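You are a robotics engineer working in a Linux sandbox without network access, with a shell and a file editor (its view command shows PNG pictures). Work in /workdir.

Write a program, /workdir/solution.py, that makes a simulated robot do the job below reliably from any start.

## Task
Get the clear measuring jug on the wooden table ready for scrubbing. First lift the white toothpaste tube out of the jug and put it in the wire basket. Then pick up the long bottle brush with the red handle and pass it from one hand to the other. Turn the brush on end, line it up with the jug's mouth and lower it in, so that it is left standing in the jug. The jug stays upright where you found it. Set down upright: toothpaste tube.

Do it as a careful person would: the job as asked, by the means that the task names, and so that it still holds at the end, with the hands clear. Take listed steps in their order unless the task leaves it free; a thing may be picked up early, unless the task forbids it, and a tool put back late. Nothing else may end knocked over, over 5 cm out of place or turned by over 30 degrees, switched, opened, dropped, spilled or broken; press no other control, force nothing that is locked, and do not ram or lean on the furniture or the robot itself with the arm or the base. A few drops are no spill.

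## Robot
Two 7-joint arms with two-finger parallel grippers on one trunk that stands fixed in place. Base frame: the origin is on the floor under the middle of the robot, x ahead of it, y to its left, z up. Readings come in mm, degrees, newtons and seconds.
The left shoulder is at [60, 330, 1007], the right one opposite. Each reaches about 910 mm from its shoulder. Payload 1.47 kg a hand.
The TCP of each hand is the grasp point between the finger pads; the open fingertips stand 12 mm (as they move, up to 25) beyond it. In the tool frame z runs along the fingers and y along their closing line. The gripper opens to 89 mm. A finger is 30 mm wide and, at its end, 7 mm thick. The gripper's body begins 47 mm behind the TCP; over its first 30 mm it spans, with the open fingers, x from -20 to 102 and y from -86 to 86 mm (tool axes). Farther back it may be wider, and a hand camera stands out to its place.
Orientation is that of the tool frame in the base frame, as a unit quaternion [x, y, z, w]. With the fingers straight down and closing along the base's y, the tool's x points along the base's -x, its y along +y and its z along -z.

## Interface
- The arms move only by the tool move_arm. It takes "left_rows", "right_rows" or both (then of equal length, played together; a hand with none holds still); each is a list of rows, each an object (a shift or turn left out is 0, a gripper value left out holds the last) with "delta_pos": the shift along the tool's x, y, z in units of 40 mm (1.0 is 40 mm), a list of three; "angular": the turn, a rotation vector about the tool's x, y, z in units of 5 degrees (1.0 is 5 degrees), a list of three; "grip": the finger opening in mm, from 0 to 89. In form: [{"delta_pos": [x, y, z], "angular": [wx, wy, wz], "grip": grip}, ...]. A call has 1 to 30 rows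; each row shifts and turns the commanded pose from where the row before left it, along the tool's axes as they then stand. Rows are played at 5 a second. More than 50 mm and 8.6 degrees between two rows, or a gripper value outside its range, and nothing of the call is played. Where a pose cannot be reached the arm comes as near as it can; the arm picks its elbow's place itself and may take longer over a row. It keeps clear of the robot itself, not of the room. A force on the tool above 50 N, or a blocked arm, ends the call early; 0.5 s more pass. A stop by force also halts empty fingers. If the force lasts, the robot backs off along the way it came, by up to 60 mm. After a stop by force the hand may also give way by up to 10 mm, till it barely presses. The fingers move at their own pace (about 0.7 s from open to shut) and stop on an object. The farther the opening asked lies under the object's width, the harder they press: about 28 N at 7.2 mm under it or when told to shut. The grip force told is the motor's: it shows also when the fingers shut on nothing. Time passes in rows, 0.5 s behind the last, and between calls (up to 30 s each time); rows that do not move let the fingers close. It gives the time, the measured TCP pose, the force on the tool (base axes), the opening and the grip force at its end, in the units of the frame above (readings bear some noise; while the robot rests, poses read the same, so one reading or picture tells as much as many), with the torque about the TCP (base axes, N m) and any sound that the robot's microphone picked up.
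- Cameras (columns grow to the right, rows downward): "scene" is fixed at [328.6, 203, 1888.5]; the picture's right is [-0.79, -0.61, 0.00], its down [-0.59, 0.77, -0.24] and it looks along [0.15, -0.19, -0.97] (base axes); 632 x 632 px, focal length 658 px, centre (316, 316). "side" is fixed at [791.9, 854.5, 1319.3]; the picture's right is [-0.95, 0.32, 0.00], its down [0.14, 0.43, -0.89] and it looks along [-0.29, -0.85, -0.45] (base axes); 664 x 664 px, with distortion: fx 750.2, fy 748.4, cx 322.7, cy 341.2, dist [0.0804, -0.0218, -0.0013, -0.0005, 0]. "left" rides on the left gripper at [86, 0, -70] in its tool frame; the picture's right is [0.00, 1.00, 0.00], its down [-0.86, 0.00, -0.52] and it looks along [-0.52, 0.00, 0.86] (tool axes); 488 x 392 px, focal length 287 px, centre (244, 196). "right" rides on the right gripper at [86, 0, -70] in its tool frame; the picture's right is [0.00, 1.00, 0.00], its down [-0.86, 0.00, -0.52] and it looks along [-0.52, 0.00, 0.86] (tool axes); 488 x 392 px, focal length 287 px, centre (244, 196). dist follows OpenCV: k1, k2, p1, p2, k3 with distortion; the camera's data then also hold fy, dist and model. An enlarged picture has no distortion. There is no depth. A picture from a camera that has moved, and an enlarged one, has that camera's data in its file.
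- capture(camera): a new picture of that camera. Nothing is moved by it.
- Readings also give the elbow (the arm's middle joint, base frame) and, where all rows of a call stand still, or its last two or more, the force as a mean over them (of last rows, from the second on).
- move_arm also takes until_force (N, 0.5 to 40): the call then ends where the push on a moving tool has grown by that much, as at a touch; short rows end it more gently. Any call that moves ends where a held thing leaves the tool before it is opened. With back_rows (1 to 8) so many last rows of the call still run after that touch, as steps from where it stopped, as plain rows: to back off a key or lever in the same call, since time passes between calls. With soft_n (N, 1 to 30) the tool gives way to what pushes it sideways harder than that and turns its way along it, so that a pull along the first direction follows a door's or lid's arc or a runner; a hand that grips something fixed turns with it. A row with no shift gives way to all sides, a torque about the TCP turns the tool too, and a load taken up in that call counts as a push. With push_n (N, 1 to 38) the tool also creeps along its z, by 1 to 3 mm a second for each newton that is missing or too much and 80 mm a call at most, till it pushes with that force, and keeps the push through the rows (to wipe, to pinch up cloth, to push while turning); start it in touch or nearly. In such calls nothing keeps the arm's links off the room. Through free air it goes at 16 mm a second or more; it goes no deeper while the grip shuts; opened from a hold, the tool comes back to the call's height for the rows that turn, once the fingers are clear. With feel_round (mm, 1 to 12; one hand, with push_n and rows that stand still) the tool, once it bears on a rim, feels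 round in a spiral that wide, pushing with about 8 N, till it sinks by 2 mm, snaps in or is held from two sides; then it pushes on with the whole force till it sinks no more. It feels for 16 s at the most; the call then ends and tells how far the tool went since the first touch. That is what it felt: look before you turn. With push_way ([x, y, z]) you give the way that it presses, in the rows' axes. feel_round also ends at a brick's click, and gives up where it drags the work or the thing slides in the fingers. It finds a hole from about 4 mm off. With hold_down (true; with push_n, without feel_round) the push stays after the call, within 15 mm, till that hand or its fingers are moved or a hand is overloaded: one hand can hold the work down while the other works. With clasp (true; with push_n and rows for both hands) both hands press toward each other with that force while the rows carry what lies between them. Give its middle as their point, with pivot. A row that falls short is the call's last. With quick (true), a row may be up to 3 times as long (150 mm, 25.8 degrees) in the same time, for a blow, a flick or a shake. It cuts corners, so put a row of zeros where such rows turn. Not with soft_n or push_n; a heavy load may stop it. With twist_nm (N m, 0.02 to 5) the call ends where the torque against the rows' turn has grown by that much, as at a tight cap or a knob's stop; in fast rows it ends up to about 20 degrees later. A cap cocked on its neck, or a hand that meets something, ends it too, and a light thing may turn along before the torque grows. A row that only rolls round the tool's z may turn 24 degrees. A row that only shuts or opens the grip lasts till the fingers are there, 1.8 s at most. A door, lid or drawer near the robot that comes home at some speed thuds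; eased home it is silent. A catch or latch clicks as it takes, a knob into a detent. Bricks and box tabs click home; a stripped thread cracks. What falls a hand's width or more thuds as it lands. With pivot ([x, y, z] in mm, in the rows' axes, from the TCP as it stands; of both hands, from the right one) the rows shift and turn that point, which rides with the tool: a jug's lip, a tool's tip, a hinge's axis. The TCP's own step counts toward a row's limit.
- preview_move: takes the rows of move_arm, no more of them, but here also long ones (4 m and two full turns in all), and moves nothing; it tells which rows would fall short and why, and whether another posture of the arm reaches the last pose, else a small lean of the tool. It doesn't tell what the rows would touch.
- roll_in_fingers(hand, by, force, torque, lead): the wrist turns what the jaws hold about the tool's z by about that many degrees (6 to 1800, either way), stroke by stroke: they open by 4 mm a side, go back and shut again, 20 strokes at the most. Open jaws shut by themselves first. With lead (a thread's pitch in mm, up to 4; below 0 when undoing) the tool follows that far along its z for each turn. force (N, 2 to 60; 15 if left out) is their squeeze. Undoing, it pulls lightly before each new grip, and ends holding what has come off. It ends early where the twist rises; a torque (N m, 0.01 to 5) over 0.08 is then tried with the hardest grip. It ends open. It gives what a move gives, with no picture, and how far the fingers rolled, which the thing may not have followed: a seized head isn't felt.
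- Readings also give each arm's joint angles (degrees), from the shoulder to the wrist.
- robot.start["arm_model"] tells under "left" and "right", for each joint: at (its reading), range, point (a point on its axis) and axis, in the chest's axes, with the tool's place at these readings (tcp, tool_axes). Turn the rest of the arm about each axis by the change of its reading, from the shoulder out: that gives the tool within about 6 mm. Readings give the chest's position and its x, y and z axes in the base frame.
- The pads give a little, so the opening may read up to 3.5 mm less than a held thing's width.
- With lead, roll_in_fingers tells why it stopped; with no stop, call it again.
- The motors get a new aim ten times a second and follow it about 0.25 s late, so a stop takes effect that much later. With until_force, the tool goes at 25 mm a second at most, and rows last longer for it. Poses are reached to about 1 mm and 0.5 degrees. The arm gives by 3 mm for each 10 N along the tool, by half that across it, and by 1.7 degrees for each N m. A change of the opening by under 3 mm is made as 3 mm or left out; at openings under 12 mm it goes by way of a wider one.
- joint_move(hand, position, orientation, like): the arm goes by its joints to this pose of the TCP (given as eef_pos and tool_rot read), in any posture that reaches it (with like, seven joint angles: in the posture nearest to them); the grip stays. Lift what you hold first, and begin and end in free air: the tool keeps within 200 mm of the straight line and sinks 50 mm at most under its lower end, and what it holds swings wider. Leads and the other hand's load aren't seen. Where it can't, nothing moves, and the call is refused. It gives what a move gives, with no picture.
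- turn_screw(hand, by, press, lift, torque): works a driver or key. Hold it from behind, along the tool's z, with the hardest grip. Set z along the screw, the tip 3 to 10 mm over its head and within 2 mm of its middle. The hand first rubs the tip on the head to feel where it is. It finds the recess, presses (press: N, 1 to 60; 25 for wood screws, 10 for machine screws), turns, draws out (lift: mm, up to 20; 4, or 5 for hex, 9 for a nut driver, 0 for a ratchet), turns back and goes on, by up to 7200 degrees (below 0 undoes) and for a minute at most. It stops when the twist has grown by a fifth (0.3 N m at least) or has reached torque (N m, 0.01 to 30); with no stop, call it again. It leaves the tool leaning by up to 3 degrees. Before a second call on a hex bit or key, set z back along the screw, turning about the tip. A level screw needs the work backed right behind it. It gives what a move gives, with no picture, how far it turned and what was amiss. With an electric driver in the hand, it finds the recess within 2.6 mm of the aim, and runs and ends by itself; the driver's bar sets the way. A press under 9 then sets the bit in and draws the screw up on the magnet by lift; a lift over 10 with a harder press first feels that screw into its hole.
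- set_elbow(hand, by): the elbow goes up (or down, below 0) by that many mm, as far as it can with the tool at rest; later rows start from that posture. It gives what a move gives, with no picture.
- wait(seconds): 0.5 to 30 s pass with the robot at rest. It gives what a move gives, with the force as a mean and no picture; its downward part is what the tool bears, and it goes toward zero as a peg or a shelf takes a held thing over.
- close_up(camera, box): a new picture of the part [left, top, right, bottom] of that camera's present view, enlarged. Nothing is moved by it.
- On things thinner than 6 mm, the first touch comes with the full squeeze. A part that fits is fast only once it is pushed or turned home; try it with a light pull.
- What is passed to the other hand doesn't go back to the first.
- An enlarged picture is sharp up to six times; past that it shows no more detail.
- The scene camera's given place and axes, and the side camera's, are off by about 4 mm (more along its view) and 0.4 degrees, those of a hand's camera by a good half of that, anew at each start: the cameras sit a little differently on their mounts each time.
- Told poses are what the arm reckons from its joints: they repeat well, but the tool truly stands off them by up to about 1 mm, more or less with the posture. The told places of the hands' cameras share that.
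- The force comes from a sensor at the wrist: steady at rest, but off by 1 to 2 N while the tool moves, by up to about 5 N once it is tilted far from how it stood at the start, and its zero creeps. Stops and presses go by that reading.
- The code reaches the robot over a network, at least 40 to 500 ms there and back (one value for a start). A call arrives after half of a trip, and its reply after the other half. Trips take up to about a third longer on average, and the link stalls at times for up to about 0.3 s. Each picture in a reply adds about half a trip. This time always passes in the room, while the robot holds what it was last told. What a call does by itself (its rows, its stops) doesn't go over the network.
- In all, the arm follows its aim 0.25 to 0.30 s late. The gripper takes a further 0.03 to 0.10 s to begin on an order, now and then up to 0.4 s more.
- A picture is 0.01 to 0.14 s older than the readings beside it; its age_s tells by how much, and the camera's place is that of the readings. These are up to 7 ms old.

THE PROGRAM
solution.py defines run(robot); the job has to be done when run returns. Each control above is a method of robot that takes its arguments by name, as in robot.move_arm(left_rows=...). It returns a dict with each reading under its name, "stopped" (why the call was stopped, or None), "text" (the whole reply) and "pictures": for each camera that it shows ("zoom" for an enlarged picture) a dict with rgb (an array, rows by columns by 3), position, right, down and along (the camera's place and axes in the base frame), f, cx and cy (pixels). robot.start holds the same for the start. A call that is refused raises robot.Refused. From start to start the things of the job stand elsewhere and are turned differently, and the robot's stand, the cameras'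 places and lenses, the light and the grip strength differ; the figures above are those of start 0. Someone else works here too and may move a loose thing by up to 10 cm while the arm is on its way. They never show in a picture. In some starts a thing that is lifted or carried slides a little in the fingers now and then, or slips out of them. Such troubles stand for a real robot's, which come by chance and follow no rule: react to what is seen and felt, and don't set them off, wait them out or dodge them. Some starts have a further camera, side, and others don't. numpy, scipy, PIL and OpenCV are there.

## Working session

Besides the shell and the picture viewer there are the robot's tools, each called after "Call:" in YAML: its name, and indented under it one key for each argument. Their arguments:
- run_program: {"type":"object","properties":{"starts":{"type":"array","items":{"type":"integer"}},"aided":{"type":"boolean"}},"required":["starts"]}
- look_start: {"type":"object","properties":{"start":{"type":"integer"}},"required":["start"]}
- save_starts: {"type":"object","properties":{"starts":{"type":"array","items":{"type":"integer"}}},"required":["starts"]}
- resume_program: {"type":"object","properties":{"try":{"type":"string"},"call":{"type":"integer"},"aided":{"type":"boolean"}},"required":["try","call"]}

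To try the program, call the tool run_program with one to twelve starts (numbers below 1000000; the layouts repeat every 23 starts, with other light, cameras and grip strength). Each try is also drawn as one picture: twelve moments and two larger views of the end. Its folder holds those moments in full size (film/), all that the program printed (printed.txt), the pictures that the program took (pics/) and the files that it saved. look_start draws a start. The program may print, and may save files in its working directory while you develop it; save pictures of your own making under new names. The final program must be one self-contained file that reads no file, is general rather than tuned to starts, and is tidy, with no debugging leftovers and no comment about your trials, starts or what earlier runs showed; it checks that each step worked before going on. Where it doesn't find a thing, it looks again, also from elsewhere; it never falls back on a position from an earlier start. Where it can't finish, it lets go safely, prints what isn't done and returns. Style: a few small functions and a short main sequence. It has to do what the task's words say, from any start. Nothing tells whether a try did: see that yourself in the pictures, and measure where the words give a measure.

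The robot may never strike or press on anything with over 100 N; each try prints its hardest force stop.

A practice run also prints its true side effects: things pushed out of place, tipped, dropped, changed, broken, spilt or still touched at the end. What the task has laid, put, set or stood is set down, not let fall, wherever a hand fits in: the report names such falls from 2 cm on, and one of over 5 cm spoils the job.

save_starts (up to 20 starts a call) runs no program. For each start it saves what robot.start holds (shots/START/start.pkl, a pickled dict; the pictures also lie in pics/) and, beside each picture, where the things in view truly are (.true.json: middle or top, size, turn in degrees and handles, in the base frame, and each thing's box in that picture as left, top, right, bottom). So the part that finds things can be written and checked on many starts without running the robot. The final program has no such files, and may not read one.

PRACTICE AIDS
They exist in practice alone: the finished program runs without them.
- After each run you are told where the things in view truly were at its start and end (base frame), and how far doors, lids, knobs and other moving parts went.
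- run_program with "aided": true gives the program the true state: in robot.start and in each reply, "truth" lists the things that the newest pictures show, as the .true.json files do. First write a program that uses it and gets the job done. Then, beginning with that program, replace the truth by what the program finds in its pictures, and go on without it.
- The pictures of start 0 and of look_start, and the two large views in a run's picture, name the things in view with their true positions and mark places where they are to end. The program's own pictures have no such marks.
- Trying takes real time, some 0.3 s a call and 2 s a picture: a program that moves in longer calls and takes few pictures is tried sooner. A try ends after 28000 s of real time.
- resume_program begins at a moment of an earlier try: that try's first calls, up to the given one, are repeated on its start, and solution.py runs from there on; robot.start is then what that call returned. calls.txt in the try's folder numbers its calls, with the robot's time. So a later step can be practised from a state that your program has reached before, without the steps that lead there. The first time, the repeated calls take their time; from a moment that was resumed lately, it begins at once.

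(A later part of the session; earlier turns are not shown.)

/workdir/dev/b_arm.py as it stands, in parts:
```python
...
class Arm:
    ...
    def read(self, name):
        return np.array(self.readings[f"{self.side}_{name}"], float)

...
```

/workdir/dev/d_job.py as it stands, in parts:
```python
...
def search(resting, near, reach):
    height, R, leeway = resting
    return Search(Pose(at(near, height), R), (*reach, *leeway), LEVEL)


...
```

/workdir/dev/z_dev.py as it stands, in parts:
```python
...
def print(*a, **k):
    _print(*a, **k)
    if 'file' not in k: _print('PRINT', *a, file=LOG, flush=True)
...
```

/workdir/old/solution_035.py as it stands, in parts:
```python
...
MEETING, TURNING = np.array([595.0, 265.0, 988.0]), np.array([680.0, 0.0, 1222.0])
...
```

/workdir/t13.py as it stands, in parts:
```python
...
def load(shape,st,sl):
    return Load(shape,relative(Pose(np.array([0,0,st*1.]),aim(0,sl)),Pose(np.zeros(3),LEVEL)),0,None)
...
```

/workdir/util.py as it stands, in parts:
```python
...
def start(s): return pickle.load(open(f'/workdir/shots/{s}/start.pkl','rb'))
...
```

```bash
cd /workdir && cat solution.py | sed -n 441,880p
```

```text
def stations(*rows):
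    return [Pose(np.array(p, float), aim(yaw, pitch)) for p, yaw, pitch in rows]


VIEWS = {"left": stations(((480, 260, 1200), -5, 48), ((520, 130, 1170), -15, 55), ((620, 420, 1120), -55, 35),
                          ((450, 480, 1170), 0, 50), ((420, 220, 1080), -20, 30)),
         "right": stations(((520, -250, 1250), 5, 62), ((560, 20, 1170), 35, 50), ((480, -20, 1100), 10, 35),
                           ((430, -130, 1100), -30, 40), ((620, -170, 1200), 30, 50))}


def search(resting, near, reach):
    height, R, leeway = resting
    return Search(Pose(at(near, height), R), (*reach, *leeway), LEVEL)


def shifted(pose, twist=60):
    """Where someone may have pushed a thing."""
    return Search(pose, (130, 130, 0, 0, 0, twist), LEVEL)


class Cell:
    """The robot, and where things were last seen."""

    def __init__(self, robot):
        readings = dict(robot.start)
        self.robot, self.seen, self.passed = robot, {}, False
        self.glimpsed = self.doubted = None  # the newest pose found, however faint; one that a check did not bear out
        self.left = Arm(robot, "left", readings)
        self.right = Arm(robot, "right", readings, self.left)

    def spot(self, shape, cameras, *searches):
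        """The pose of a thing, or None where it is not clearly seen."""
        self.glimpsed, score = spot(self.robot, shape, cameras, searches)
        if score >= shape.needed:
            self.seen[shape.name] = self.glimpsed
            return self.glimpsed

    def look(self, shape, arm, *searches):
        """Look with a hand's camera, and if that fails with the fixed one."""
        return self.spot(shape, [arm.side], *searches) or self.spot(shape, ["scene"], *searches)

    def find(self, shape, arm):
        """Look from one viewpoint after the other: where the thing was, if it was seen, and on the whole table."""
        areas = [(self.seen[shape.name].p, (130, 130))] if shape.name in self.seen else []
        searches = [search(USUAL[shape.name], *area) for area in areas + [((650, 50), (330, 600))]]
        for view in VIEWS[arm.side]:
            arm.swing(*view)
            pose = self.look(shape, arm, *searches)
            if pose:
                return pose
        raise Trouble(f"the {shape.name} was not found")

    def watch(self, place):
        """Turn the left camera on a place and on what hangs over it."""
        self.left.grip(89)
        self.left.swing(at(place + 290 * heading(110), RIM + 240), aim(-70, -5))

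    def study(self, shape, place):
        """How the tube or the brush stands or leans near a place, as both hand cameras see it."""
        place = np.clip(at(place, TABLE), (470, min(self.seen[BASKET.name].p[1], -380), TABLE), (820, 330, TABLE))
        if shape is BRUSH:
            (distance, pitch), ways = (190, 15), [LEANING]
        else:
            near = gap(place, self.right.shoulder) < CRAMPED + 60
            (distance, pitch), ways = (-50, 70) if near else (100, 45), [USUAL, LYING, LEANING]
        yaw = self.right.bearing(place)
        self.right.swing(at(place - distance * heading(yaw), RIM + 200), aim(yaw, pitch))
        self.right.grip(72)
        self.watch(place)
        return self.spot(shape._replace(needed=shape.needed + 0.1), ["left", "right"],
                         *[search(way[shape.name], place, (170, 170)) for way in ways])

    def measure(self, arm):
        """See with the other hand's camera how the load sits in the fingers of arm."""
        tool, load = arm.pose(), arm.load
        visible = gripped(load.shape, -load.held.p @ load.held.R[:, 2])
        pose = self.spot(visible, ["left" if arm is self.right else "right"],
                         Search(arm.carried(), (35, 0, 45, 0, 25, 0), tool.R))
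        if pose:
            arm.load = load._replace(held=relative(tool, pose))
        return pose

    def outside(self, places):
        """How far each place lies outside the jug's wall and outside the basket's, seen from above."""
        jug, basket = self.seen[JUG.name], self.seen[BASKET.name]
        return np.array([np.hypot(*(places - jug.p).T[:2]) - 58,
                         np.max(np.abs((places - basket.p) @ basket.R)[:, :2] - (146, 106), 1)])

    def clearance(self, places):
        """Distance of each place from the walls of the jug and the basket, and from the room's wall behind that."""
        beside, above = np.abs(self.outside(places)).min(0), np.maximum(places[:, 2] - RIM, 0)
        return np.minimum(np.hypot(beside, above), places[:, 1] - min(self.seen[BASKET.name].p[1] - 160, -480))


# ---------------------------------------------------------------- picking up

# A way to hold a thing: the height on it, the fingers' slant toward its foot (over 90 with the camera on that
# side), their opening, and a cost.
Hold = namedtuple("Hold", "station slant opening cost")
Option = namedtuple("Option", "cost start pose opening")  # the hand comes in a line from start to pose


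def hand(pose, opening):
    """The hand as balls, their centres and radii: the two fingertips first, the wrist last."""
    y = opening / 2
    side = [(0, y + 4, 18, 4), (11, y + 4, 18, 4), (-11, y + 4, 18, 4), (11, y + 4, -5, 4), (-11, y + 4, -5, 4),
            (0, y + 12, -22, 15), (0, y + 29, -50, 18), (0, 32, -60, 23), (0, 22, -95, 35)]
    balls = np.array([np.multiply(ball, (1, sign, 1, 1)) for ball in side for sign in (1, -1)] + [
        (0, 0, -150, 48), (0, 0, -210, 56), (88, 0, -78, 21), (70, 0, -97, 15), (50, 0, -110, 15), (-48, 0, -100, 22)])
    wrist = pose.p + frame(pose.R[:, 2], -UP - 0.01) @ (76, 0, -247)
    return np.vstack([pose.p + balls[:, :3] @ pose.R.T, wrist]), np.r_[balls[:, 3], 68]


def room_for(cell, pose, way, opening):
    """How clear of all walls the hand stays as it comes to a pose from that way; no wall may get between its tips."""
    centres, radii = hand(pose, opening)
    astride = centres[0, 2] < RIM and np.any(np.prod(cell.outside(centres[:2]), 1) < 0)
    if astride or np.min(centres[:, 2] - radii) < TABLE:
        return -np.inf
    return min(np.min(cell.clearance(centres + back * unit(way)) - radii) for back in (0, 40, 80, 120))


def choose(cell, arm, options):
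    """The reachable option that is best by its cost, the turn to it and the room for the hand."""
    rated = []
    for option in options:
        room = room_for(cell, option.pose, option.start.p - option.pose.p, option.opening)
        if room > -3:
            rated.append((option.cost + 0.08 * turn(arm.pose().R, option.pose.R) + 50 * np.exp(-room / 15), option))
    for _, option in sorted(rated, key=lambda pair: pair[0])[:120]:
        if arm.posture(*option.start) is not None and arm.posture(*option.pose) is not None:
            return option
    raise Trouble(f"the {arm.side} hand finds no room to take or put the thing as it is")


def putting(arm, cost, pose):
    """The option to lower the load from above the jug's height; the elbow has most room with the hand well out."""
    above = Pose(at(pose.p, max(pose.p[2] + 188, RIM + 100)), pose.R)
    return Option(cost + 0.3 * max(0, CRAMPED - gap(pose.p, arm.shoulder)), above, pose, 72)


def stand_off(grip):
    """How far back from a grip the hand is clear of everything on the table."""
    return np.clip((RIM + 70 - grip.p[2]) / -grip.R[2, 2], 115, 270)


def grips(thing, holds, flatness):
    """Options all round a thing, with the fingertips clear of the table; if it is flat, best by its edges."""
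    for hold, roll in product(holds, range(0, 360, 15)):
        p, R = along(thing, hold.station), thing.R @ aim(roll, hold.slant)
        flat, (c, s, _) = flatness(hold.station), np.abs(heading(roll))
        opening = hold.opening - flat * (1 - c)
        extent = np.abs(R[2]) * (15, opening / 2 + 5, 24)
        if R[2, 2] < -0.1 and p[2] > TABLE + 8 + extent[1]:
            grip = backed(Pose(p, R), max(0, FLOOR + 1 + extent.sum() - p[2]) / -R[2, 2])
            cost = hold.cost + 30 * np.hypot(*R[:2, 2]) + flat * s * (1 + 2 * c)
            yield Option(cost, backed(grip, stand_off(grip)), grip, opening)


def close_in(cell, arm, shape, holds, flatness):
    """Bring the open fingers round a thing, checking on the way that it is still there; gives its pose and the
    grip's cost. Glare can hide a thing from one side, so a check is overruled by a new search that finds it there."""
    thing = cell.seen[shape.name]
    confirmed = cell.doubted is not None and gap(cell.doubted.p, thing.p) < 15
    cost, _, grip, opening = choose(cell, arm, grips(thing, holds, flatness))
    own, cell.doubted = relative(thing, grip), None
    for move, back, twist in ((arm.swing, stand_off(grip), 60), (arm.go, 50, 0)):
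        move(*backed(grip, back))
        arm.grip(opening)
        seen, score = spot(cell.robot, shape, [arm.side], [shifted(thing, twist)])
        if score > 0.4 and gap(absolute(seen, own).p, grip.p) < 15 and turn(seen.R, thing.R) < 12:
            thing, grip = seen, absolute(seen, own)
        elif not confirmed:
            arm.go(*backed(grip, stand_off(grip)))
            cell.doubted = thing
            raise Trouble(f"the {shape.name} was not seen where it had been")
    arm.go(*grip, step=5, until_force=5)
    return thing, cost


def lift(arm, shape, thing, width, height):
    """Take hold and rise straight up to a height, turning about the vertical where the reach demands it."""
    tool = arm.pose()
    poses = (Pose(at(tool.p, height), frame(UP, heading(yaw)) @ tool.R) for yaw in (0, 15, -15, 30, -30, 45, -45))
    above = next((pose for pose in poses if arm.posture(*pose) is not None), backed(tool, stand_off(tool)))
    arm.take(shape, thing, width, (above, tool))
    arm.go(*above, step=20)


def spine(shape, pose):
    """Points from end to end of the tube or the brush."""
    return along(pose, shape.middle + shape.radius * np.linspace(-0.85, 0.85, 9)[:, None])


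def room_on_table(cell, shape, thing):
    """Free space round a thing put down there, and round the hand that is to pick it up again."""
    places = spine(shape, thing)
    room = min(cell.outside(places).min(), places[:, 0].min() - cell.seen[JUG.name].p[0] + 300)
    if shape is TUBE:
        room = min(room, cdist(places[:, :2], spine(BRUSH, cell.seen[BRUSH.name])[:, :2]).min() - 15)
    if tilt(thing) > 45 and room > 30:
        p, back = along(thing, 70 if shape is TUBE else STEM) + 10 * UP, UP + 0.5 * thing.R[:, 2]
        room = min(room, 25 + room_for(cell, Pose(p, frame(-back, thing.R[:, 2])), back, 58))
    return room


def table_places(cell, arm):
    """Options for putting the load on the open table: the tube upright or with its cap away, the brush across."""
    shape = arm.load.shape
    sides = range(120, 241, 20) if shape is TUBE else (-110, -90, -70, -50)
    for place in product(range(480, 661, 30), range(-340, 261, 30)):
        yaw, far = arm.bearing(place), max(0, gap(at(place, 0), arm.shoulder) - 600)
        ways = [(0, UP, heading(yaw), 0, at(place, TABLE))] if shape is TUBE else []
        ways += [(150 + 20 * lean, heading(yaw + side), lean * heading(yaw) - UP, shape.middle, at(place, TABLE + 30))
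                 for side, lean in product(sides, (0, 0.4, 0.8))]
        for cost, *way in ways:
            pose = arm.holding(*way)
            room = room_on_table(cell, shape, absolute(pose, arm.load.held))
            if room > 30:
                yield putting(arm, cost + 200 * np.exp(-room / 40) + 0.2 * far, pose)


def let_go(cell, arm):
    """Set down whatever the arm holds, where it came from or on the open table, and take the arm out of the way."""
    with suppress(Trouble):
        if arm.holds():
            above, rest = arm.load.origin or choose(cell, arm, table_places(cell, arm))[1:3]
            arm.swing(*above)
            arm.go(rest.p + 50 * UP, rest.R)
    with suppress(Trouble):
        if arm.holds():
            arm.set_down(TABLE + 12)
    if arm.load:
        cell.seen[arm.load.shape.name] = arm.carried()
    with suppress(Trouble):
        arm.withdraw()
        arm.park()


# ---------------------------------------------------------------- the tube

# A fallen tube is best held so that it can be stood on the table, else in any way that gets it to an open place.
UPRIGHT_TUBE = [Hold(CRIMP, 35, 72, 0)]
FALLEN_TUBE = [Hold(station, slant, 72 if station > 80 else 58, cost) for heights, slants, cost in (
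    ((150,), (35, 55, 80), 0), ((130,), (45, 65, 110, 135), 5),
    ((45,), (28,), 10), ((70,), (22,), 10), ((90,), (14,), 20), ((70, 95), (140,), 25),
    ((25, 45, 70, 95), (-20, -5, 12, 160, 175, 195), 100)) for station, slant in product(heights, slants)]


def find_tube(cell):
    """Study the place where the tube was last, then other parts of the table, and what is half seen from there."""
    last = cell.seen.get(TUBE.name, cell.seen[JUG.name])
    parts = RANDOM.uniform(-50, 50, (5, 2)) + [(560, -30), (700, 100), (680, -150), (580, -330), (600, 260)]
    for place in (last.p, cell.seen[BASKET.name].p, *parts):
        with suppress(Trouble):
            tube = cell.study(TUBE, place) or cell.study(TUBE, along(cell.glimpsed, TUBE.middle))
            if tube:
                return tube
    raise Trouble("the toothpaste tube was not found")


def lift_tube(cell, holds):
    arm = cell.right
    tube, _ = close_in(cell, arm, TUBE, holds, lambda station: -1.5 * np.subtract(*tube_section(station)))
    edgewise = holds is UPRIGHT_TUBE and abs(arm.pose().R[:, 1] @ tube.R[:, 1]) > 0.9
    lift(arm, TUBE, tube, 49 if edgewise else 0, RIM + 42 + np.linalg.norm(arm.pose().p - tube.p))


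def fetch_tube(cell):
    """Lift the standing tube by its crimp; one that has fallen is first stood up on the open table."""
    arm = cell.right
    for _ in range(4):
        tube = find_tube(cell)
        if tilt(tube) < 8:
            break
        lift_tube(cell, FALLEN_TUBE)
        arm.load = arm.load._replace(origin=None)
        let_go(cell, arm)
    else:
        raise Trouble("the fallen tube could not be stood up")
    cell.seen[TUBE.name] = Pose(at(tube.p, FLOOR), frame(UP, tube.R[:, 0]))
    lift_tube(cell, UPRIGHT_TUBE)
    if cell.measure(arm) and np.linalg.norm(arm.load.held.p) > CRIMP + 25:
        raise Trouble("the tube has slid down in the fingers")


def basket_places(arm, basket):
    """Options for standing the tube near the basket's middle."""
    for x, y, swerve in product(range(-60, 61, 15), range(-45, 46, 15), range(-30, 31, 15)):
        place = at(basket.p + basket.R @ (x, y, 0), FLOOR)
        pose = arm.holding(UP, heading(arm.bearing(place) + swerve), 0, place)
        yield putting(arm, 0.3 * gap(place, basket.p) + abs(swerve), pose)


def set_tube_in_basket(cell):
    arm = cell.right
    for _ in range(4):
        aimed = cell.seen[BASKET.name]
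        arm.swing(*choose(cell, arm, basket_places(arm, aimed)).start)
        cell.watch(aimed.p)
        basket = cell.spot(BASKET, ["left", "right"], Search(aimed, (6, 6, 0, 0, 0, 2), LEVEL), shifted(aimed))
        cell.measure(arm)
        if basket and gap(basket.p, aimed.p) < 20 and tilt(arm.carried()) < 5:
            break
    else:
        raise Trouble("the tube could not be lined up over the basket")
    bottom = arm.pose().p[2] - along(arm.carried(), 0)[2] + FLOOR
    if not arm.set_down(bottom - 25) or arm.pose().p[2] > bottom + 20:
        raise Trouble("the tube did not come to rest on the basket's floor")
    cell.seen[TUBE.name] = arm.carried()
    arm.withdraw()


def move_tube(cell):
    cell.find(JUG, cell.left)
    cell.find(BRUSH, cell.left)
    cell.left.park()
    cell.find(BASKET, cell.right)
    fetch_tube(cell)
    set_tube_in_basket(cell)
    tube = find_tube(cell)
    if tilt(tube) > 10 or np.any(np.abs(relative(cell.seen[BASKET.name], tube).p[:2]) > (130, 90)):
        raise Trouble("the tube is not standing upright in the basket")


# ---------------------------------------------------------------- the brush

BRUSH_HOLDS = {"left": [Hold(STEM, slant, 34, 0) for slant in (0, -17, 180, 197)],
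               "right": [Hold(HANDLE, 15, 45, 0), Hold(HANDLE, 30, 45, 0), Hold(STEM, 25, 22, 15)]}
MAKESHIFT = [Hold(station, slant, 45 if station == HANDLE else 30, 200)
             for station, slant in product((STEM, HANDLE), (-45, -25, 0, 45, 135, 160, 180, 205, 225))]
MEETING, TURNING = np.array([595.0, 265.0, 988.0]), np.array([680.0, 0.0, 1222.0])
CROSSWISE = heading(-75)  # the way the handle points while the brush is carried level


def lift_brush(cell, arm):
    """Lift the brush; one that lies so that only a makeshift grip fits is to be laid in an open place first."""
    brush, cost = close_in(cell, arm, BRUSH, BRUSH_HOLDS[arm.side] + MAKESHIFT, lambda station: 0)
    lift(arm, BRUSH, brush, 0, arm.pose().p[2] + 210)
    if cost >= MAKESHIFT[0].cost:
        arm.load = arm.load._replace(origin=None)
        raise Trouble("the brush has to be laid down and taken anew")


def receiving(brush):
    """Pose of the right hand round the handle of a level brush."""
    axis = brush.R[:, 2]
    return Pose(along(brush, HANDLE), frame(np.cross(UP, axis) - 0.27 * axis - 0.2 * UP, axis))


def pass_brush(cell):
    left, right = cell.left, cell.right
    right.grip(55)
    left.swing(*left.holding(CROSSWISE, 0.36 * np.cross(CROSSWISE, UP) - UP, STEM, MEETING))
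    right.swing(*backed(receiving(left.carried()), 110))
    brush = cell.measure(left)
    if not brush:
        raise Trouble("the brush was not seen in the left hand")
    grip = receiving(brush)
    right.go(*backed(grip, 50))
    right.go(*backed(grip, 2), step=12)
    right.take(BRUSH, brush, 0)
    cell.passed = True
    left.withdraw()


def fetch_brush(cell):
    """Get the brush into the right hand: by way of the left, or directly once it has been passed."""
    left, right = cell.left, cell.right
    right.park()
    jug = cell.find(JUG, left)
    if cell.passed:
        standing = cell.study(BRUSH, jug.p)
        left.park()
        if not standing:
            cell.find(BRUSH, right)
        lift_brush(cell, right)
    else:
        cell.find(BRUSH, left)
        lift_brush(cell, left)
        pass_brush(cell)
        left.park()


def turn_on_end(arm):
    """Raise the level brush high above the table and roll it bristles down."""
    yaw = arm.bearing(TURNING)
    if tilt(arm.carried()) > 40:
        arm.swing(TURNING, frame(heading(yaw), heading(yaw - 90)))
        arm.swing(TURNING, frame(heading(yaw), UP))


def in_jug(cell, brush, within):
    return brush and max(gap(along(brush, s), cell.seen[JUG.name].p) for s in (-150, BRUSH_TIP)) < within


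def lower_brush(cell):
    """Line the brush up with the jug's mouth and lower it to the floor; tells whether it got there."""
    arm, jug = cell.right, cell.seen[JUG.name]
    arm.go(*arm.holding(UP, heading(arm.bearing(jug.p)), BRUSH_TIP, at(jug.p, RIM + 30)), step=20)
    cell.watch(jug.p)
    if not (cell.look(JUG, cell.left, shifted(jug)) and in_jug(cell, cell.measure(arm), 8)):
        return False
    bottom = arm.pose().p[2] - along(arm.carried(), BRUSH_TIP)[2] + FLOOR
    return arm.set_down(bottom - 20) and arm.pose().p[2] < bottom + 40


def move_brush(cell):
    fetch_brush(cell)
    turn_on_end(cell.right)
    if not any(lower_brush(cell) for _ in range(6)):
        raise Trouble("the brush could not be lowered into the jug")
    cell.right.withdraw()
    if not any(in_jug(cell, cell.study(BRUSH, cell.seen[JUG.name].p), 55) for _ in range(2)):
        raise Trouble("the brush was not seen standing in the jug")


# ---------------------------------------------------------------- the job

def attempt(cell, step, tries=20):
    for _ in range(tries):
        try:
            step(cell)
            return True
        except (Trouble, cell.robot.Refused) as trouble:
            print(f"{step.__name__}: {trouble}")
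            for arm in sorted((cell.right, cell.left), key=Arm.holds):
                let_go(cell, arm)
    return False


def run(robot):
    cell = Cell(robot)
    if not attempt(cell, move_tube):
        print("Not done: the tube is not standing in the basket, and the brush is not in the jug.")
    elif not attempt(cell, move_brush):
        print("Not done: the brush is not standing in the jug.")
    else:
        print("Done.")
```

```bash
cd /workdir/runs/035_start201 && ls | head; wc -l calls.txt; sed -n 40,85p calls.txt | cut -c1-330; ls pics | head -70 | tr '\n' ' '; ls film
```

```text
calls.txt
film
film.png
pics
printed.txt
solution.py
658 calls.txt
40 59.5 s move_arm
41 61.1 s joint_move
42 61.1 s capture
43 61.2 s capture
44 64.2 s close_up
45 64.3 s close_up
46 68.3 s joint_move
47 70.2 s joint_move
48 73.1 s joint_move
49 73.1 s capture
50 73.5 s close_up
51 73.7 s capture
52 75.3 s close_up
53 77.7 s joint_move
54 78.9 s move_arm
55 78.9 s capture
56 81.1 s move_arm
57 81.1 s capture
58 84.2 s move_arm
59 85.5 s move_arm
60 88.3 s move_arm
61 90.2 s move_arm
62 92.1 s joint_move
63 93.1 s move_arm
64 94.7 s move_arm
65 95.8 s joint_move
66 97.0 s move_arm
67 98.7 s move_arm
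68 102.0 s joint_move
69 103.8 s joint_move
70 103.9 s capture
71 104.3 s close_up
72 104.6 s capture
73 106.1 s close_up
74 106.3 s capture
75 108.0 s close_up
76 109.5 s joint_move
77 109.6 s capture
78 111.3 s close_up
79 111.5 s capture
80 113.2 s close_up
81 116.6 s joint_move
82 116.7 s capture
83 118.3 s close_up
84 118.5 s capture
85 120.2 s close_up
000_left.json 000_left.png 000_right.json 000_right.png 000_scene.json 000_scene.png 000_side.json 000_side.png 002_left.json 002_left.png 003_zoom.json 003_zoom.png 004_left.json 004_left.png 005_zoom.json 005_zoom.png 010_right.json 010_right.png 011_zoom.json 011_zoom.png 016_left.json 016_left.png 017_right.json 017_right.png 018_zoom.json 018_zoom.png 020_zoom.json 020_zoom.png 022_right.json 022_right.png 023_zoom.json 023_zoom.png 025_right.json 025_right.png 027_zoom.json 027_zoom.png 032_left.json 032_left.png 033_zoom.json 033_zoom.png 036_left.json 036_left.png 037_right.json 037_right.png 038_zoom.json 038_zoom.png 040_left.json 040_left.png 041_zoom.json 041_zoom.png 051_left.json 051_left.png 052_right.json 052_right.png 053_zoom.json 053_zoom.png 055_zoom.json 055_zoom.png 060_left.json 060_left.png 061_zoom.json 061_zoom.png 062_left.json 062_left.png 063_zoom.json 063_zoom.png 067_left.json 067_left.png 070_left.json 070_left.png 00_0s.png
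01_191s.png
02_345s.png
03_465s.png
04_521s.png
05_580s.png
06_645s.png
07_667s.png
08_697s.png
09_726s.png
10_756s.png
11_782s.png
```

```bash
cd /workdir
cat build.sh; cat dev/z_dev.py | head -80; ls dev; cat ed.py; cat l2.sh sm.sh
```

```text
#!/bin/bash
# build.sh [dev|final] [extra dev file]
cd /workdir
cat dev/a_geom.py dev/b_arm.py dev/c_see.py dev/d_job.py > solution.py
[ "$1" != final ] && cat dev/z_dev.py >> solution.py
[ -n "$2" ] && cat "$2" >> solution.py
python3 -c "import solution" 


# ================================================================ DEV HOOKS
import pickle, sys, time, traceback
np.set_printoptions(precision=1, suppress=True, linewidth=250)
LOG = open('log.txt', 'w')
def log(*a): print(*a, file=LOG, flush=True)
TRUTH, RECORDS, FRESH, SHOTS, CELL = {}, [], set(), [], []
class Spy:
    def __init__(s, robot): s.r = robot; s.start = robot.start; s.Refused = robot.Refused; s.note(robot.start); s.t = 0
    def note(s, r):
        for t in r.get('truth') or []: TRUTH[t['name']] = t; FRESH.add(t['name'])
    def __getattr__(s, name):
        def f(**a):
            try: r = getattr(s.r, name)(**a)
            except s.Refused as e:
                log('REFUSED', name, a.get('hand'), np.array(a.get('position', 0)), e); raise
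            s.t = r.get('time_s', s.t)
            if name in ('capture', 'close_up'):
                s.note(r); SHOTS.append((name, a['camera'], list(r['pictures'].values())[0]))
            return r
        return f
_call = Arm.call
def call(self, control, **args):
    q0 = self.read('joint angles')
    try: return _call(self, control, **args)
    finally:
        r = self.readings; z = self.pose().R[:, 2]
        log(control[:4], self.side[0].upper(), 't%.0f' % r['time_s'], self.read('eef_pos').round().astype(int), 'y%.0f p%.0f' % (np.degrees(np.arctan2(z[1], z[0])), -np.degrees(np.arcsin(np.clip(z[2], -1, 1)))), 'F', self.read('ft_force'), 'op', self.read('opening'), self.read('finger_force'), 'q', self.read('joint angles').round().astype(int), 'out%.0f' % max(self.forward(q0 + s * (self.read('joint angles') - q0))[1] for s in (0.25, 0.5, 0.75, 1)), (r['stopped'] or '')[:80],
            [l[:140] for l in r.get('text', '').split('\n') if ': [' not in l and not l.startswith(('time_s', 'left_', 'right_', 'stopped', 'stops so far', 'hardest press'))] or '')
Arm.call = call
def true_pose(name):
    """pose, comparison point (own z), tilt, key"""
    Rz = lambda a: frame(UP, heading(a))
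    if name == TUBE.name: t = TRUTH[name]; return Pose(at(t['centre'], t['centre'][2] - 82.5), Rz(t['yaw'] + 90)), 82.5, t['tilt'], name
    if name == JUG.name: t = TRUTH['measuring jug']; return Pose(at(np.array(t['centre']) - 15 * heading(t['yaw']), 750), np.eye(3)), 0, t['tilt'], 'measuring jug'
    if name == BASKET.name: t = TRUTH['basket']; return Pose(at(t['top'], 750), Rz(t['yaw'])), 0, 0, 'basket'
    b = TRUTH['bottle brush']; h = np.array(b['handles'][0]); P = Pose(h, frame(h - np.array(b['centre']), np.array([0.3, 0.5, 0.8])))
    return P, 0, tilt(P), 'bottle brush'
_spot, _fit, SCORES = spot, fit, []
def fit(*a):
    r = _fit(*a); SCORES.append(r); return r
def spot(robot, shape, cameras, searches):
    SHOTS.clear(); SCORES.clear(); FRESH.clear()
    for c in EXTRA.get(shape.name, ()):
        if c not in cameras: robot.capture(camera=c)
    est, score = _spot(robot, shape, cameras, searches)
    pose = est if score >= shape.needed else None
    msg = 'SPOT#%d %s %s t%.0f %s %s p %s tilt %.0f' % (len(RECORDS), shape.name[-5:], '+'.join(cameras), robot.t, '/'.join('%.2f' % s[1] for s in SCORES), 'ok' if pose else 'NONE', est.p.round().astype(int), tilt(est))
    true = None
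    try: true, s, tl, key = true_pose(shape.name)
    except KeyError: pass
    if true:
        err = along(est, s) - along(true, s)
        ang = np.degrees(np.arccos(np.clip(est.R[:, 2] @ true.R[:, 2] if shape.name == 'brush' else abs(est.R[:, 0] @ true.R[:, 0]), -1, 1))) * (shape.name != 'jug') * (tl < 8 or shape.name == 'brush')
        msg += ' (true %.0f) err %s %.0fdeg%s' % (tl, err.round().astype(int), ang, '' if key in FRESH else ' (stale)')
        if pose and key in FRESH and (np.linalg.norm(err) > (25 if 'scene' in cameras or shape is BASKET else 12) or ang > 15 or abs(tl - tilt(est)) > 12): msg += ' WRONG'
    log(msg)
    RECORDS.append(dict(shape=shape.name, cameras=list(cameras), searches=[(tuple(q.guess), q.span, q.axes) for q in searches], est=tuple(est), score=score, t=robot.t, ok=bool(pose),
                        true=true and tuple(true), fresh=bool(true) and key in FRESH, truth=dict(TRUTH),
                        shots=[(n, c, {k: (cv2.imencode('.png', v)[1] if k == 'rgb' else v) for k, v in p.items()}) for n, c, p in SHOTS]))
    return est, score
_choose = choose
def choose(cell, arm, options):
    t = time.time(); o = _choose(cell, arm, options)
    c, r = hand(o.pose, o.opening); room = np.min(cell.clearance(c) - r)
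    log('CHOSE cost %.0f room %.0f' % (o.cost, room), o.pose.p.round(), 'z', 100 * o.pose.R[:, 2], 'x', 100 * o.pose.R[:, 0], '%.1fs' % (time.time() - t)); return o
_print = print
def print(*a, **k):
    _print(*a, **k)
    if 'file' not in k: _print('PRINT', *a, file=LOG, flush=True)
EXTRA = {}
_run = run
def run(robot):
    try: _run(Spy(robot))
    except Exception: print('CRASH', traceback.format_exc()[-700:])
    pickle.dump(RECORDS, open('records.pkl', 'wb'))
a_geom.py
arm.py
b_arm.py
base.py
c_see.py
core.py
d_job.py
e1.py
e2.py
e3.py
e4.py
e5.py
e6.py
e7.py
e8.py
tools.py
x1.py
x2.py
x3.py
x4.py
z_dev.py
class Ed:
    def __init__(s,f): s.f='/workdir/dev/'+f; s.s=open(s.f).read()
    def sub(s,a,b):
        assert s.s.count(a)==1,(s.s.count(a),a)
        s.s=s.s.replace(a,b); s.save(); return s
    def between(s,a,b,new):
        i=s.s.index(a); j=s.s.index(b,i+1); s.s=s.s[:i]+new+s.s[j:]; s.save(); return s
    def save(s): open(s.f,'w').write(s.s)
#!/bin/bash
./lg.sh $1 ${2:-140} | grep -vE "jug left|asket right|\[5(19|20|21) -2(49|50|51) 12|\[5(59|60|61) -(199|200|201) 11|^wait" | sed -E 's/stopped in row [0-9]+ \(right hand\): the force.*/TOUCH/; s/ out-?[0-9]+//; s/ F\[[^]]*\]//'
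#!/bin/bash
# sm.sh run-prefix : what is out of the ordinary in each try
for d in runs/$1*; do echo "== $d $(grep -oE ' t[0-9]+ ' $d/log.txt | tail -1)"; grep -E "WRONG|PRINT|REFUSED|CRASH|leant|out of reach|passed its limit|thud|sound|left the tool|NONE|out1[6-9][0-9]|out2[0-9][0-9]" $d/log.txt | grep -v "^SPOT#1  tube right" | sed -E "s/ F \[[^]]*\]//; s/  +/ /g; s/\[ /[/g" | cut -c1-${2:-190}; done
```

```bash
cd /workdir && cat > solution.py <<'E'
import numpy as np
def run(robot):
    s = robot.start
    print({k: v for k, v in s.items() if k.startswith('left') or k in ('time_s', 'stopped')})
    print(s.get('text', '')[-600:])
    for i in range(14):
        r = robot.capture(camera="scene")
        print(r.get('time_s'), [(t['name'], t.get('centre'), t.get('tilt')) for t in r.get('truth', []) if 'brush' in t['name']])
E
```

```text
(no output)
```

Call:
resume_program:
  try: "035_start201"
  call: 62
  aided: true

```text
start 201: the program ran to its end; ended at 93 s after 14 calls; force stops 0; side effects: bottle brush on the floor; picture: runs/036_start201/film.png
truly, at the start (base frame, mm): toothpaste tube middle [780.0, -13.0, 836.0], turned -90.0 degrees; basket top [650.0, -402.0, 755.0], turned 8.0 degrees; bottle brush middle [677.0, 269.0, 782.0], turned 27.0 degrees; measuring jug middle [780.0, -28.0, 822.0], turned -90.0 degrees
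truly, at the end (base frame, mm): toothpaste tube middle [651.0, -408.0, 837.0], turned -96.0 degrees; basket top [650.0, -402.0, 755.0], turned 8.0 degrees; bottle brush middle [221.0, 818.0, 33.0], turned -16.0 degrees; measuring jug middle [780.0, -28.0, 822.0], turned -90.0 degrees; wire basket middle [650.0, -402.0, 825.0], turned 8.0 degrees; yellow bottle lid middle [1044.0, 182.0, 907.0], turned to -0.0 degrees (shut 0.0, open 150.0)
truly, parts that move: navy bottle lid turns from 0 (shut) to 150 (open) degrees: -0 at the start, -0 to -0 on the way, -0 at the end; navy bottle lid turns from 0 (shut) to 150 (open) degrees: -0 at the start, -0 to -0 on the way, -0 at the end; cream bottle lid turns from 0 (shut) to 150 (open) degrees: -0 at the start, -0 to -0 on the way, -0 at the end; yellow bottle lid turns from 0 (shut) to 150 (open) degrees: -0 at the start, -0 to -0 on the way, -0 at the end; navy bottle lid turns from 0 (shut) to 150 (open) degrees: -0 at the start, -0 to -0 on the way, -0 at the end
{'stopped': 'stopped (left hand): the held thing left the tool; the commanded pose is now the measured one', 'time_s': 92.1, 'left_eef_pos': [628.3, 263.5, 989.4], 'left_tool_rot': [0.837, 0.54, -0.024, -0.083], 'left_ft_force': [0.1, 0.8, -0.6], 'left_torque': [-0.08, 0.03, 0.03], 'left_opening': 0.0, 'left_finger_force': 20.9, 'left_joint angles': [9.5, 27.4, -0.9, 75.2, -4.9, 85.8, 75.1], 'left_elbow': [238.9, 301.1, 1242.9]}
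angles: [9.5, 27.4, -0.9, 75.2, -4.9, 85.8, 75.1]
left_elbow: [238.9, 301.1, 1242.9]
right_eef_pos: [560.5, -200.0, 1150.3]
right_tool_rot: [0.916, 0.119, 0.379, -0.048]
right_ft_force: [-0.3, 0.2, -0.1]
right_torque: [-0.02, -0.03, -0.03]
right_opening: 54.7
right_finger_force: 0.1
right_joint angles: [8.1, -22.2, 5.8, 129.1, 5.0, 28.0, -3.9]
right_elbow: [-2.0, -333.1, 1298.0]
chest position: [0.2, 0.0, 1007.1]
chest axes: [[1.0, 0.0, -0.0001], [0.0, 1.0, -0.0002], [0.0001, 0.0002, 1.0]]
heard: thud
stopped (left hand): the held thing left the tool; the commanded pose is now the measured one
None [('bottle brush', [335.0, 310.0, 421.0], 107)]
None [('bottle brush', [299.0, 297.0, 167.0], 99)]
None [('bottle brush', [258.0, 426.0, 173.0], 107)]
None [('bottle brush', [212.0, 580.0, 125.0], 107)]
None [('bottle brush', [206.0, 643.0, 201.0], 85)]
None [('bottle brush', [199.0, 705.0, 200.0], 65)]
None [('bottle brush', [193.0, 765.0, 98.0], 50)]
None [('bottle brush', [206.0, 789.0, 63.0], 31)]
None [('bottle brush', [212.0, 799.0, 59.0], 27)]
None [('bottle brush', [215.0, 811.0, 49.0], 36)]
None [('bottle brush', [221.0, 820.0, 36.0], 31)]
None [('bottle brush', [225.0, 831.0, 36.0], 48)]
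None [('bottle brush', [224.0, 832.0, 32.0], 50)]
None [('bottle brush', [222.0, 823.0, 32.0], 31)]
```

```bash
cd /workdir && ./build.sh final && diff solution.py old/solution_035.py && echo restored; ls -d runs/036*
```

```text
restored
runs/036_start201
```

```bash
cd /workdir && for d in runs/0[23]*; do [ -f $d/log.txt ] || continue; python3 - $d <<'E'
import sys,re
d=sys.argv[1]
L=open(d+'/log.txt').read().split('\n')
for i,l in enumerate(L):
    if l.startswith('PRINT') and 'brush slipped' in l:
        prev=L[i-1]
        nxt=[x for x in L[i:i+60] if x.startswith('SPOT') and ' brush' in x][:1]
        m=re.search(r'p (\[[^]]*\])',nxt[0]) if nxt else None
        print(d[5:], l[-12:], re.sub(r' +',' ',prev[:42]), '->', m and m.group(1), nxt and ('ok' if ' ok ' in nxt[0] else 'NONE'))
E
done
```

```text
023_start12 he left hand move L t165 [579 169 859] y-89 p86 F [ 0.  -> [578 257 762] ok
023_start4 he left hand move L t97 [613 190 858] y98 p85 F [ 0.  -> [625  98 762] ok
023_start4 he left hand move L t125 [616 188 987] y96 p86 F [0.1 0 -> [658  91 762] ok
027_start15 he left hand join L t144 [ 575 182 1025] y-170 p72 F [ -> [540  85 762] ok
027_start19 he left hand move L t97 [500 180 884] y76 p85 F [-0.1  -> [485  92 762] ok
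027_start22 he left hand join L t111 [639 209 998] y80 p83 F [-0.5  -> [477 325 762] ok
029_start109 he left hand move L t88 [648 255 855] y26 p85 F [-0.2 - -> [576 218 762] ok
029_start109 he left hand move L t115 [647 242 884] y22 p86 F [-0.3  -> [575 220 762] ok
029_start111 he left hand move L t90 [502 186 889] y74 p86 F [-0.2  -> [505  90 762] ok
030_start112 he left hand move L t92 [610 331 976] y78 p86 F [0. 0. -> [653 213 762] ok
030_start112 he left hand join L t119 [679 228 994] y107 p84 F [ 0.7 -> [638 189 762] ok
032_start111 he left hand join L t89 [ 564 166 1032] y-160 p70 F [- -> [819 454 762] NONE
032_start14 he left hand move L t146 [609 248 861] y81 p86 F [-0.7  -> [618 157 762] ok
033_start111 he left hand join L t93 [ 554 170 1023] y-166 p75 F [- -> [814 458 762] NONE
033_start112 he left hand move L t606 [610 330 910] y77 p85 F [ 0.7  -> [593 250 762] ok
033_start112 he left hand move L t632 [622 322 963] y71 p86 F [ 1.1  -> [606 238 762] ok
033_start112 he left hand join L t660 [624 292 994] y128 p86 F [ 0.  -> [565 248 762] ok
033_start16 he left hand move L t96 [616 329 857] y77 p86 F [ 0.3 - -> [612 241 762] ok
033_start21 he left hand move L t94 [595 371 870] y-132 p86 F [0.  -> [654 433 762] ok
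033_start21 he left hand move L t121 [585 386 871] y-144 p86 F [0.1 -> [636 479 762] ok
```

```bash
cd /workdir && cat fake.py | head -40; python3 - <<'E'
import json,glob,pickle,numpy as np
for s in range(23):
    T={}
    for f in glob.glob(f'shots/{s}/pics/*.true.json'):
        j=json.load(open(f)); j=j if isinstance(j,list) else j.get('things',j)
        for t in j: T[t['name']]=t
    b=T['bottle brush']; j=T['measuring jug']; k=T['basket']
    h=np.array(b['handles'][0]); c=np.array(b['centre']); a=h-c
    print(s, 'jug',j['centre'][:2],'handle',h[:2].round(),'head %.0f'%np.degrees(np.arctan2(a[1],a[0])),'basket',k['top'][:2],k['yaw'], [n for n in T if 'able' in n])
st=pickle.load(open('shots/0/start.pkl','rb')); print(st['arm_model']['left']['range'])
E
```

```text
import pickle,numpy as np
class Fake:
    class Refused(Exception): pass
    def __init__(s,n=0): s.start=pickle.load(open(f'/workdir/shots/{n}/start.pkl','rb'))
0 jug [730.0, 116.0] handle [603. 161.] head -76 basket [506.0, -288.0] 84.0 []
1 jug [680.0, -20.0] handle [721. 295.] head 4 basket [566.0, -420.0] 103.0 []
2 jug [730.0, 104.0] handle [496.  45.] head -99 basket [536.0, -222.0] -171.0 []
3 jug [730.0, 118.0] handle [559. 387.] head 152 basket [573.0, -214.0] -84.0 []
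4 jug [780.0, 78.0] handle [574.  96.] head -81 basket [593.0, -296.0] -160.0 []
5 jug [780.0, 81.0] handle [719. 211.] head -8 basket [595.0, -286.0] 64.0 []
6 jug [730.0, 93.0] handle [570.  48.] head -60 basket [582.0, -380.0] 9.0 []
7 jug [730.0, 115.0] handle [589. 334.] head 80 basket [573.0, -114.0] -178.0 []
8 jug [730.0, -13.0] handle [497. 365.] head 79 basket [506.0, -266.0] 94.0 []
9 jug [780.0, 56.0] handle [615.  78.] head -93 basket [620.0, -336.0] -107.0 []
10 jug [730.0, 59.0] handle [477. 267.] head 84 basket [509.0, -226.0] 82.0 []
11 jug [730.0, -6.0] handle [447. 146.] head -133 basket [583.0, -437.0] 157.0 []
12 jug [730.0, 78.0] handle [574. 255.] head 91 basket [572.0, -363.0] -38.0 []
13 jug [730.0, 170.0] handle [704. 329.] head 2 basket [535.0, -164.0] -126.0 []
14 jug [730.0, 78.0] handle [546.  86.] head -97 basket [653.0, -263.0] 93.0 []
15 jug [730.0, 43.0] handle [573. 304.] head 168 basket [551.0, -227.0] -1.0 []
16 jug [730.0, 17.0] handle [601. 244.] head -101 basket [601.0, -350.0] 179.0 []
17 jug [780.0, -28.0] handle [575. 221.] head -155 basket [650.0, -402.0] 8.0 []
18 jug [730.0, 108.0] handle [569. 247.] head -101 basket [577.0, -270.0] 116.0 []
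19 jug [730.0, 117.0] handle [481. 101.] head -103 basket [558.0, -243.0] -135.0 []
20 jug [780.0, 11.0] handle [593. 247.] head -100 basket [582.0, -309.0] 15.0 []
21 jug [780.0, 82.0] handle [658. 430.] head 44 basket [582.0, -205.0] 16.0 []
22 jug [780.0, 28.0] handle [593. 272.] head 155 basket [590.0, -290.0] -58.0 []
[[-175.0, 175.0], [-116.0, 118.0], [-175.0, 175.0], [-3.0, 181.0], [-175.0, 175.0], [-95.0, 178.0], [-175.0, 175.0]]
```

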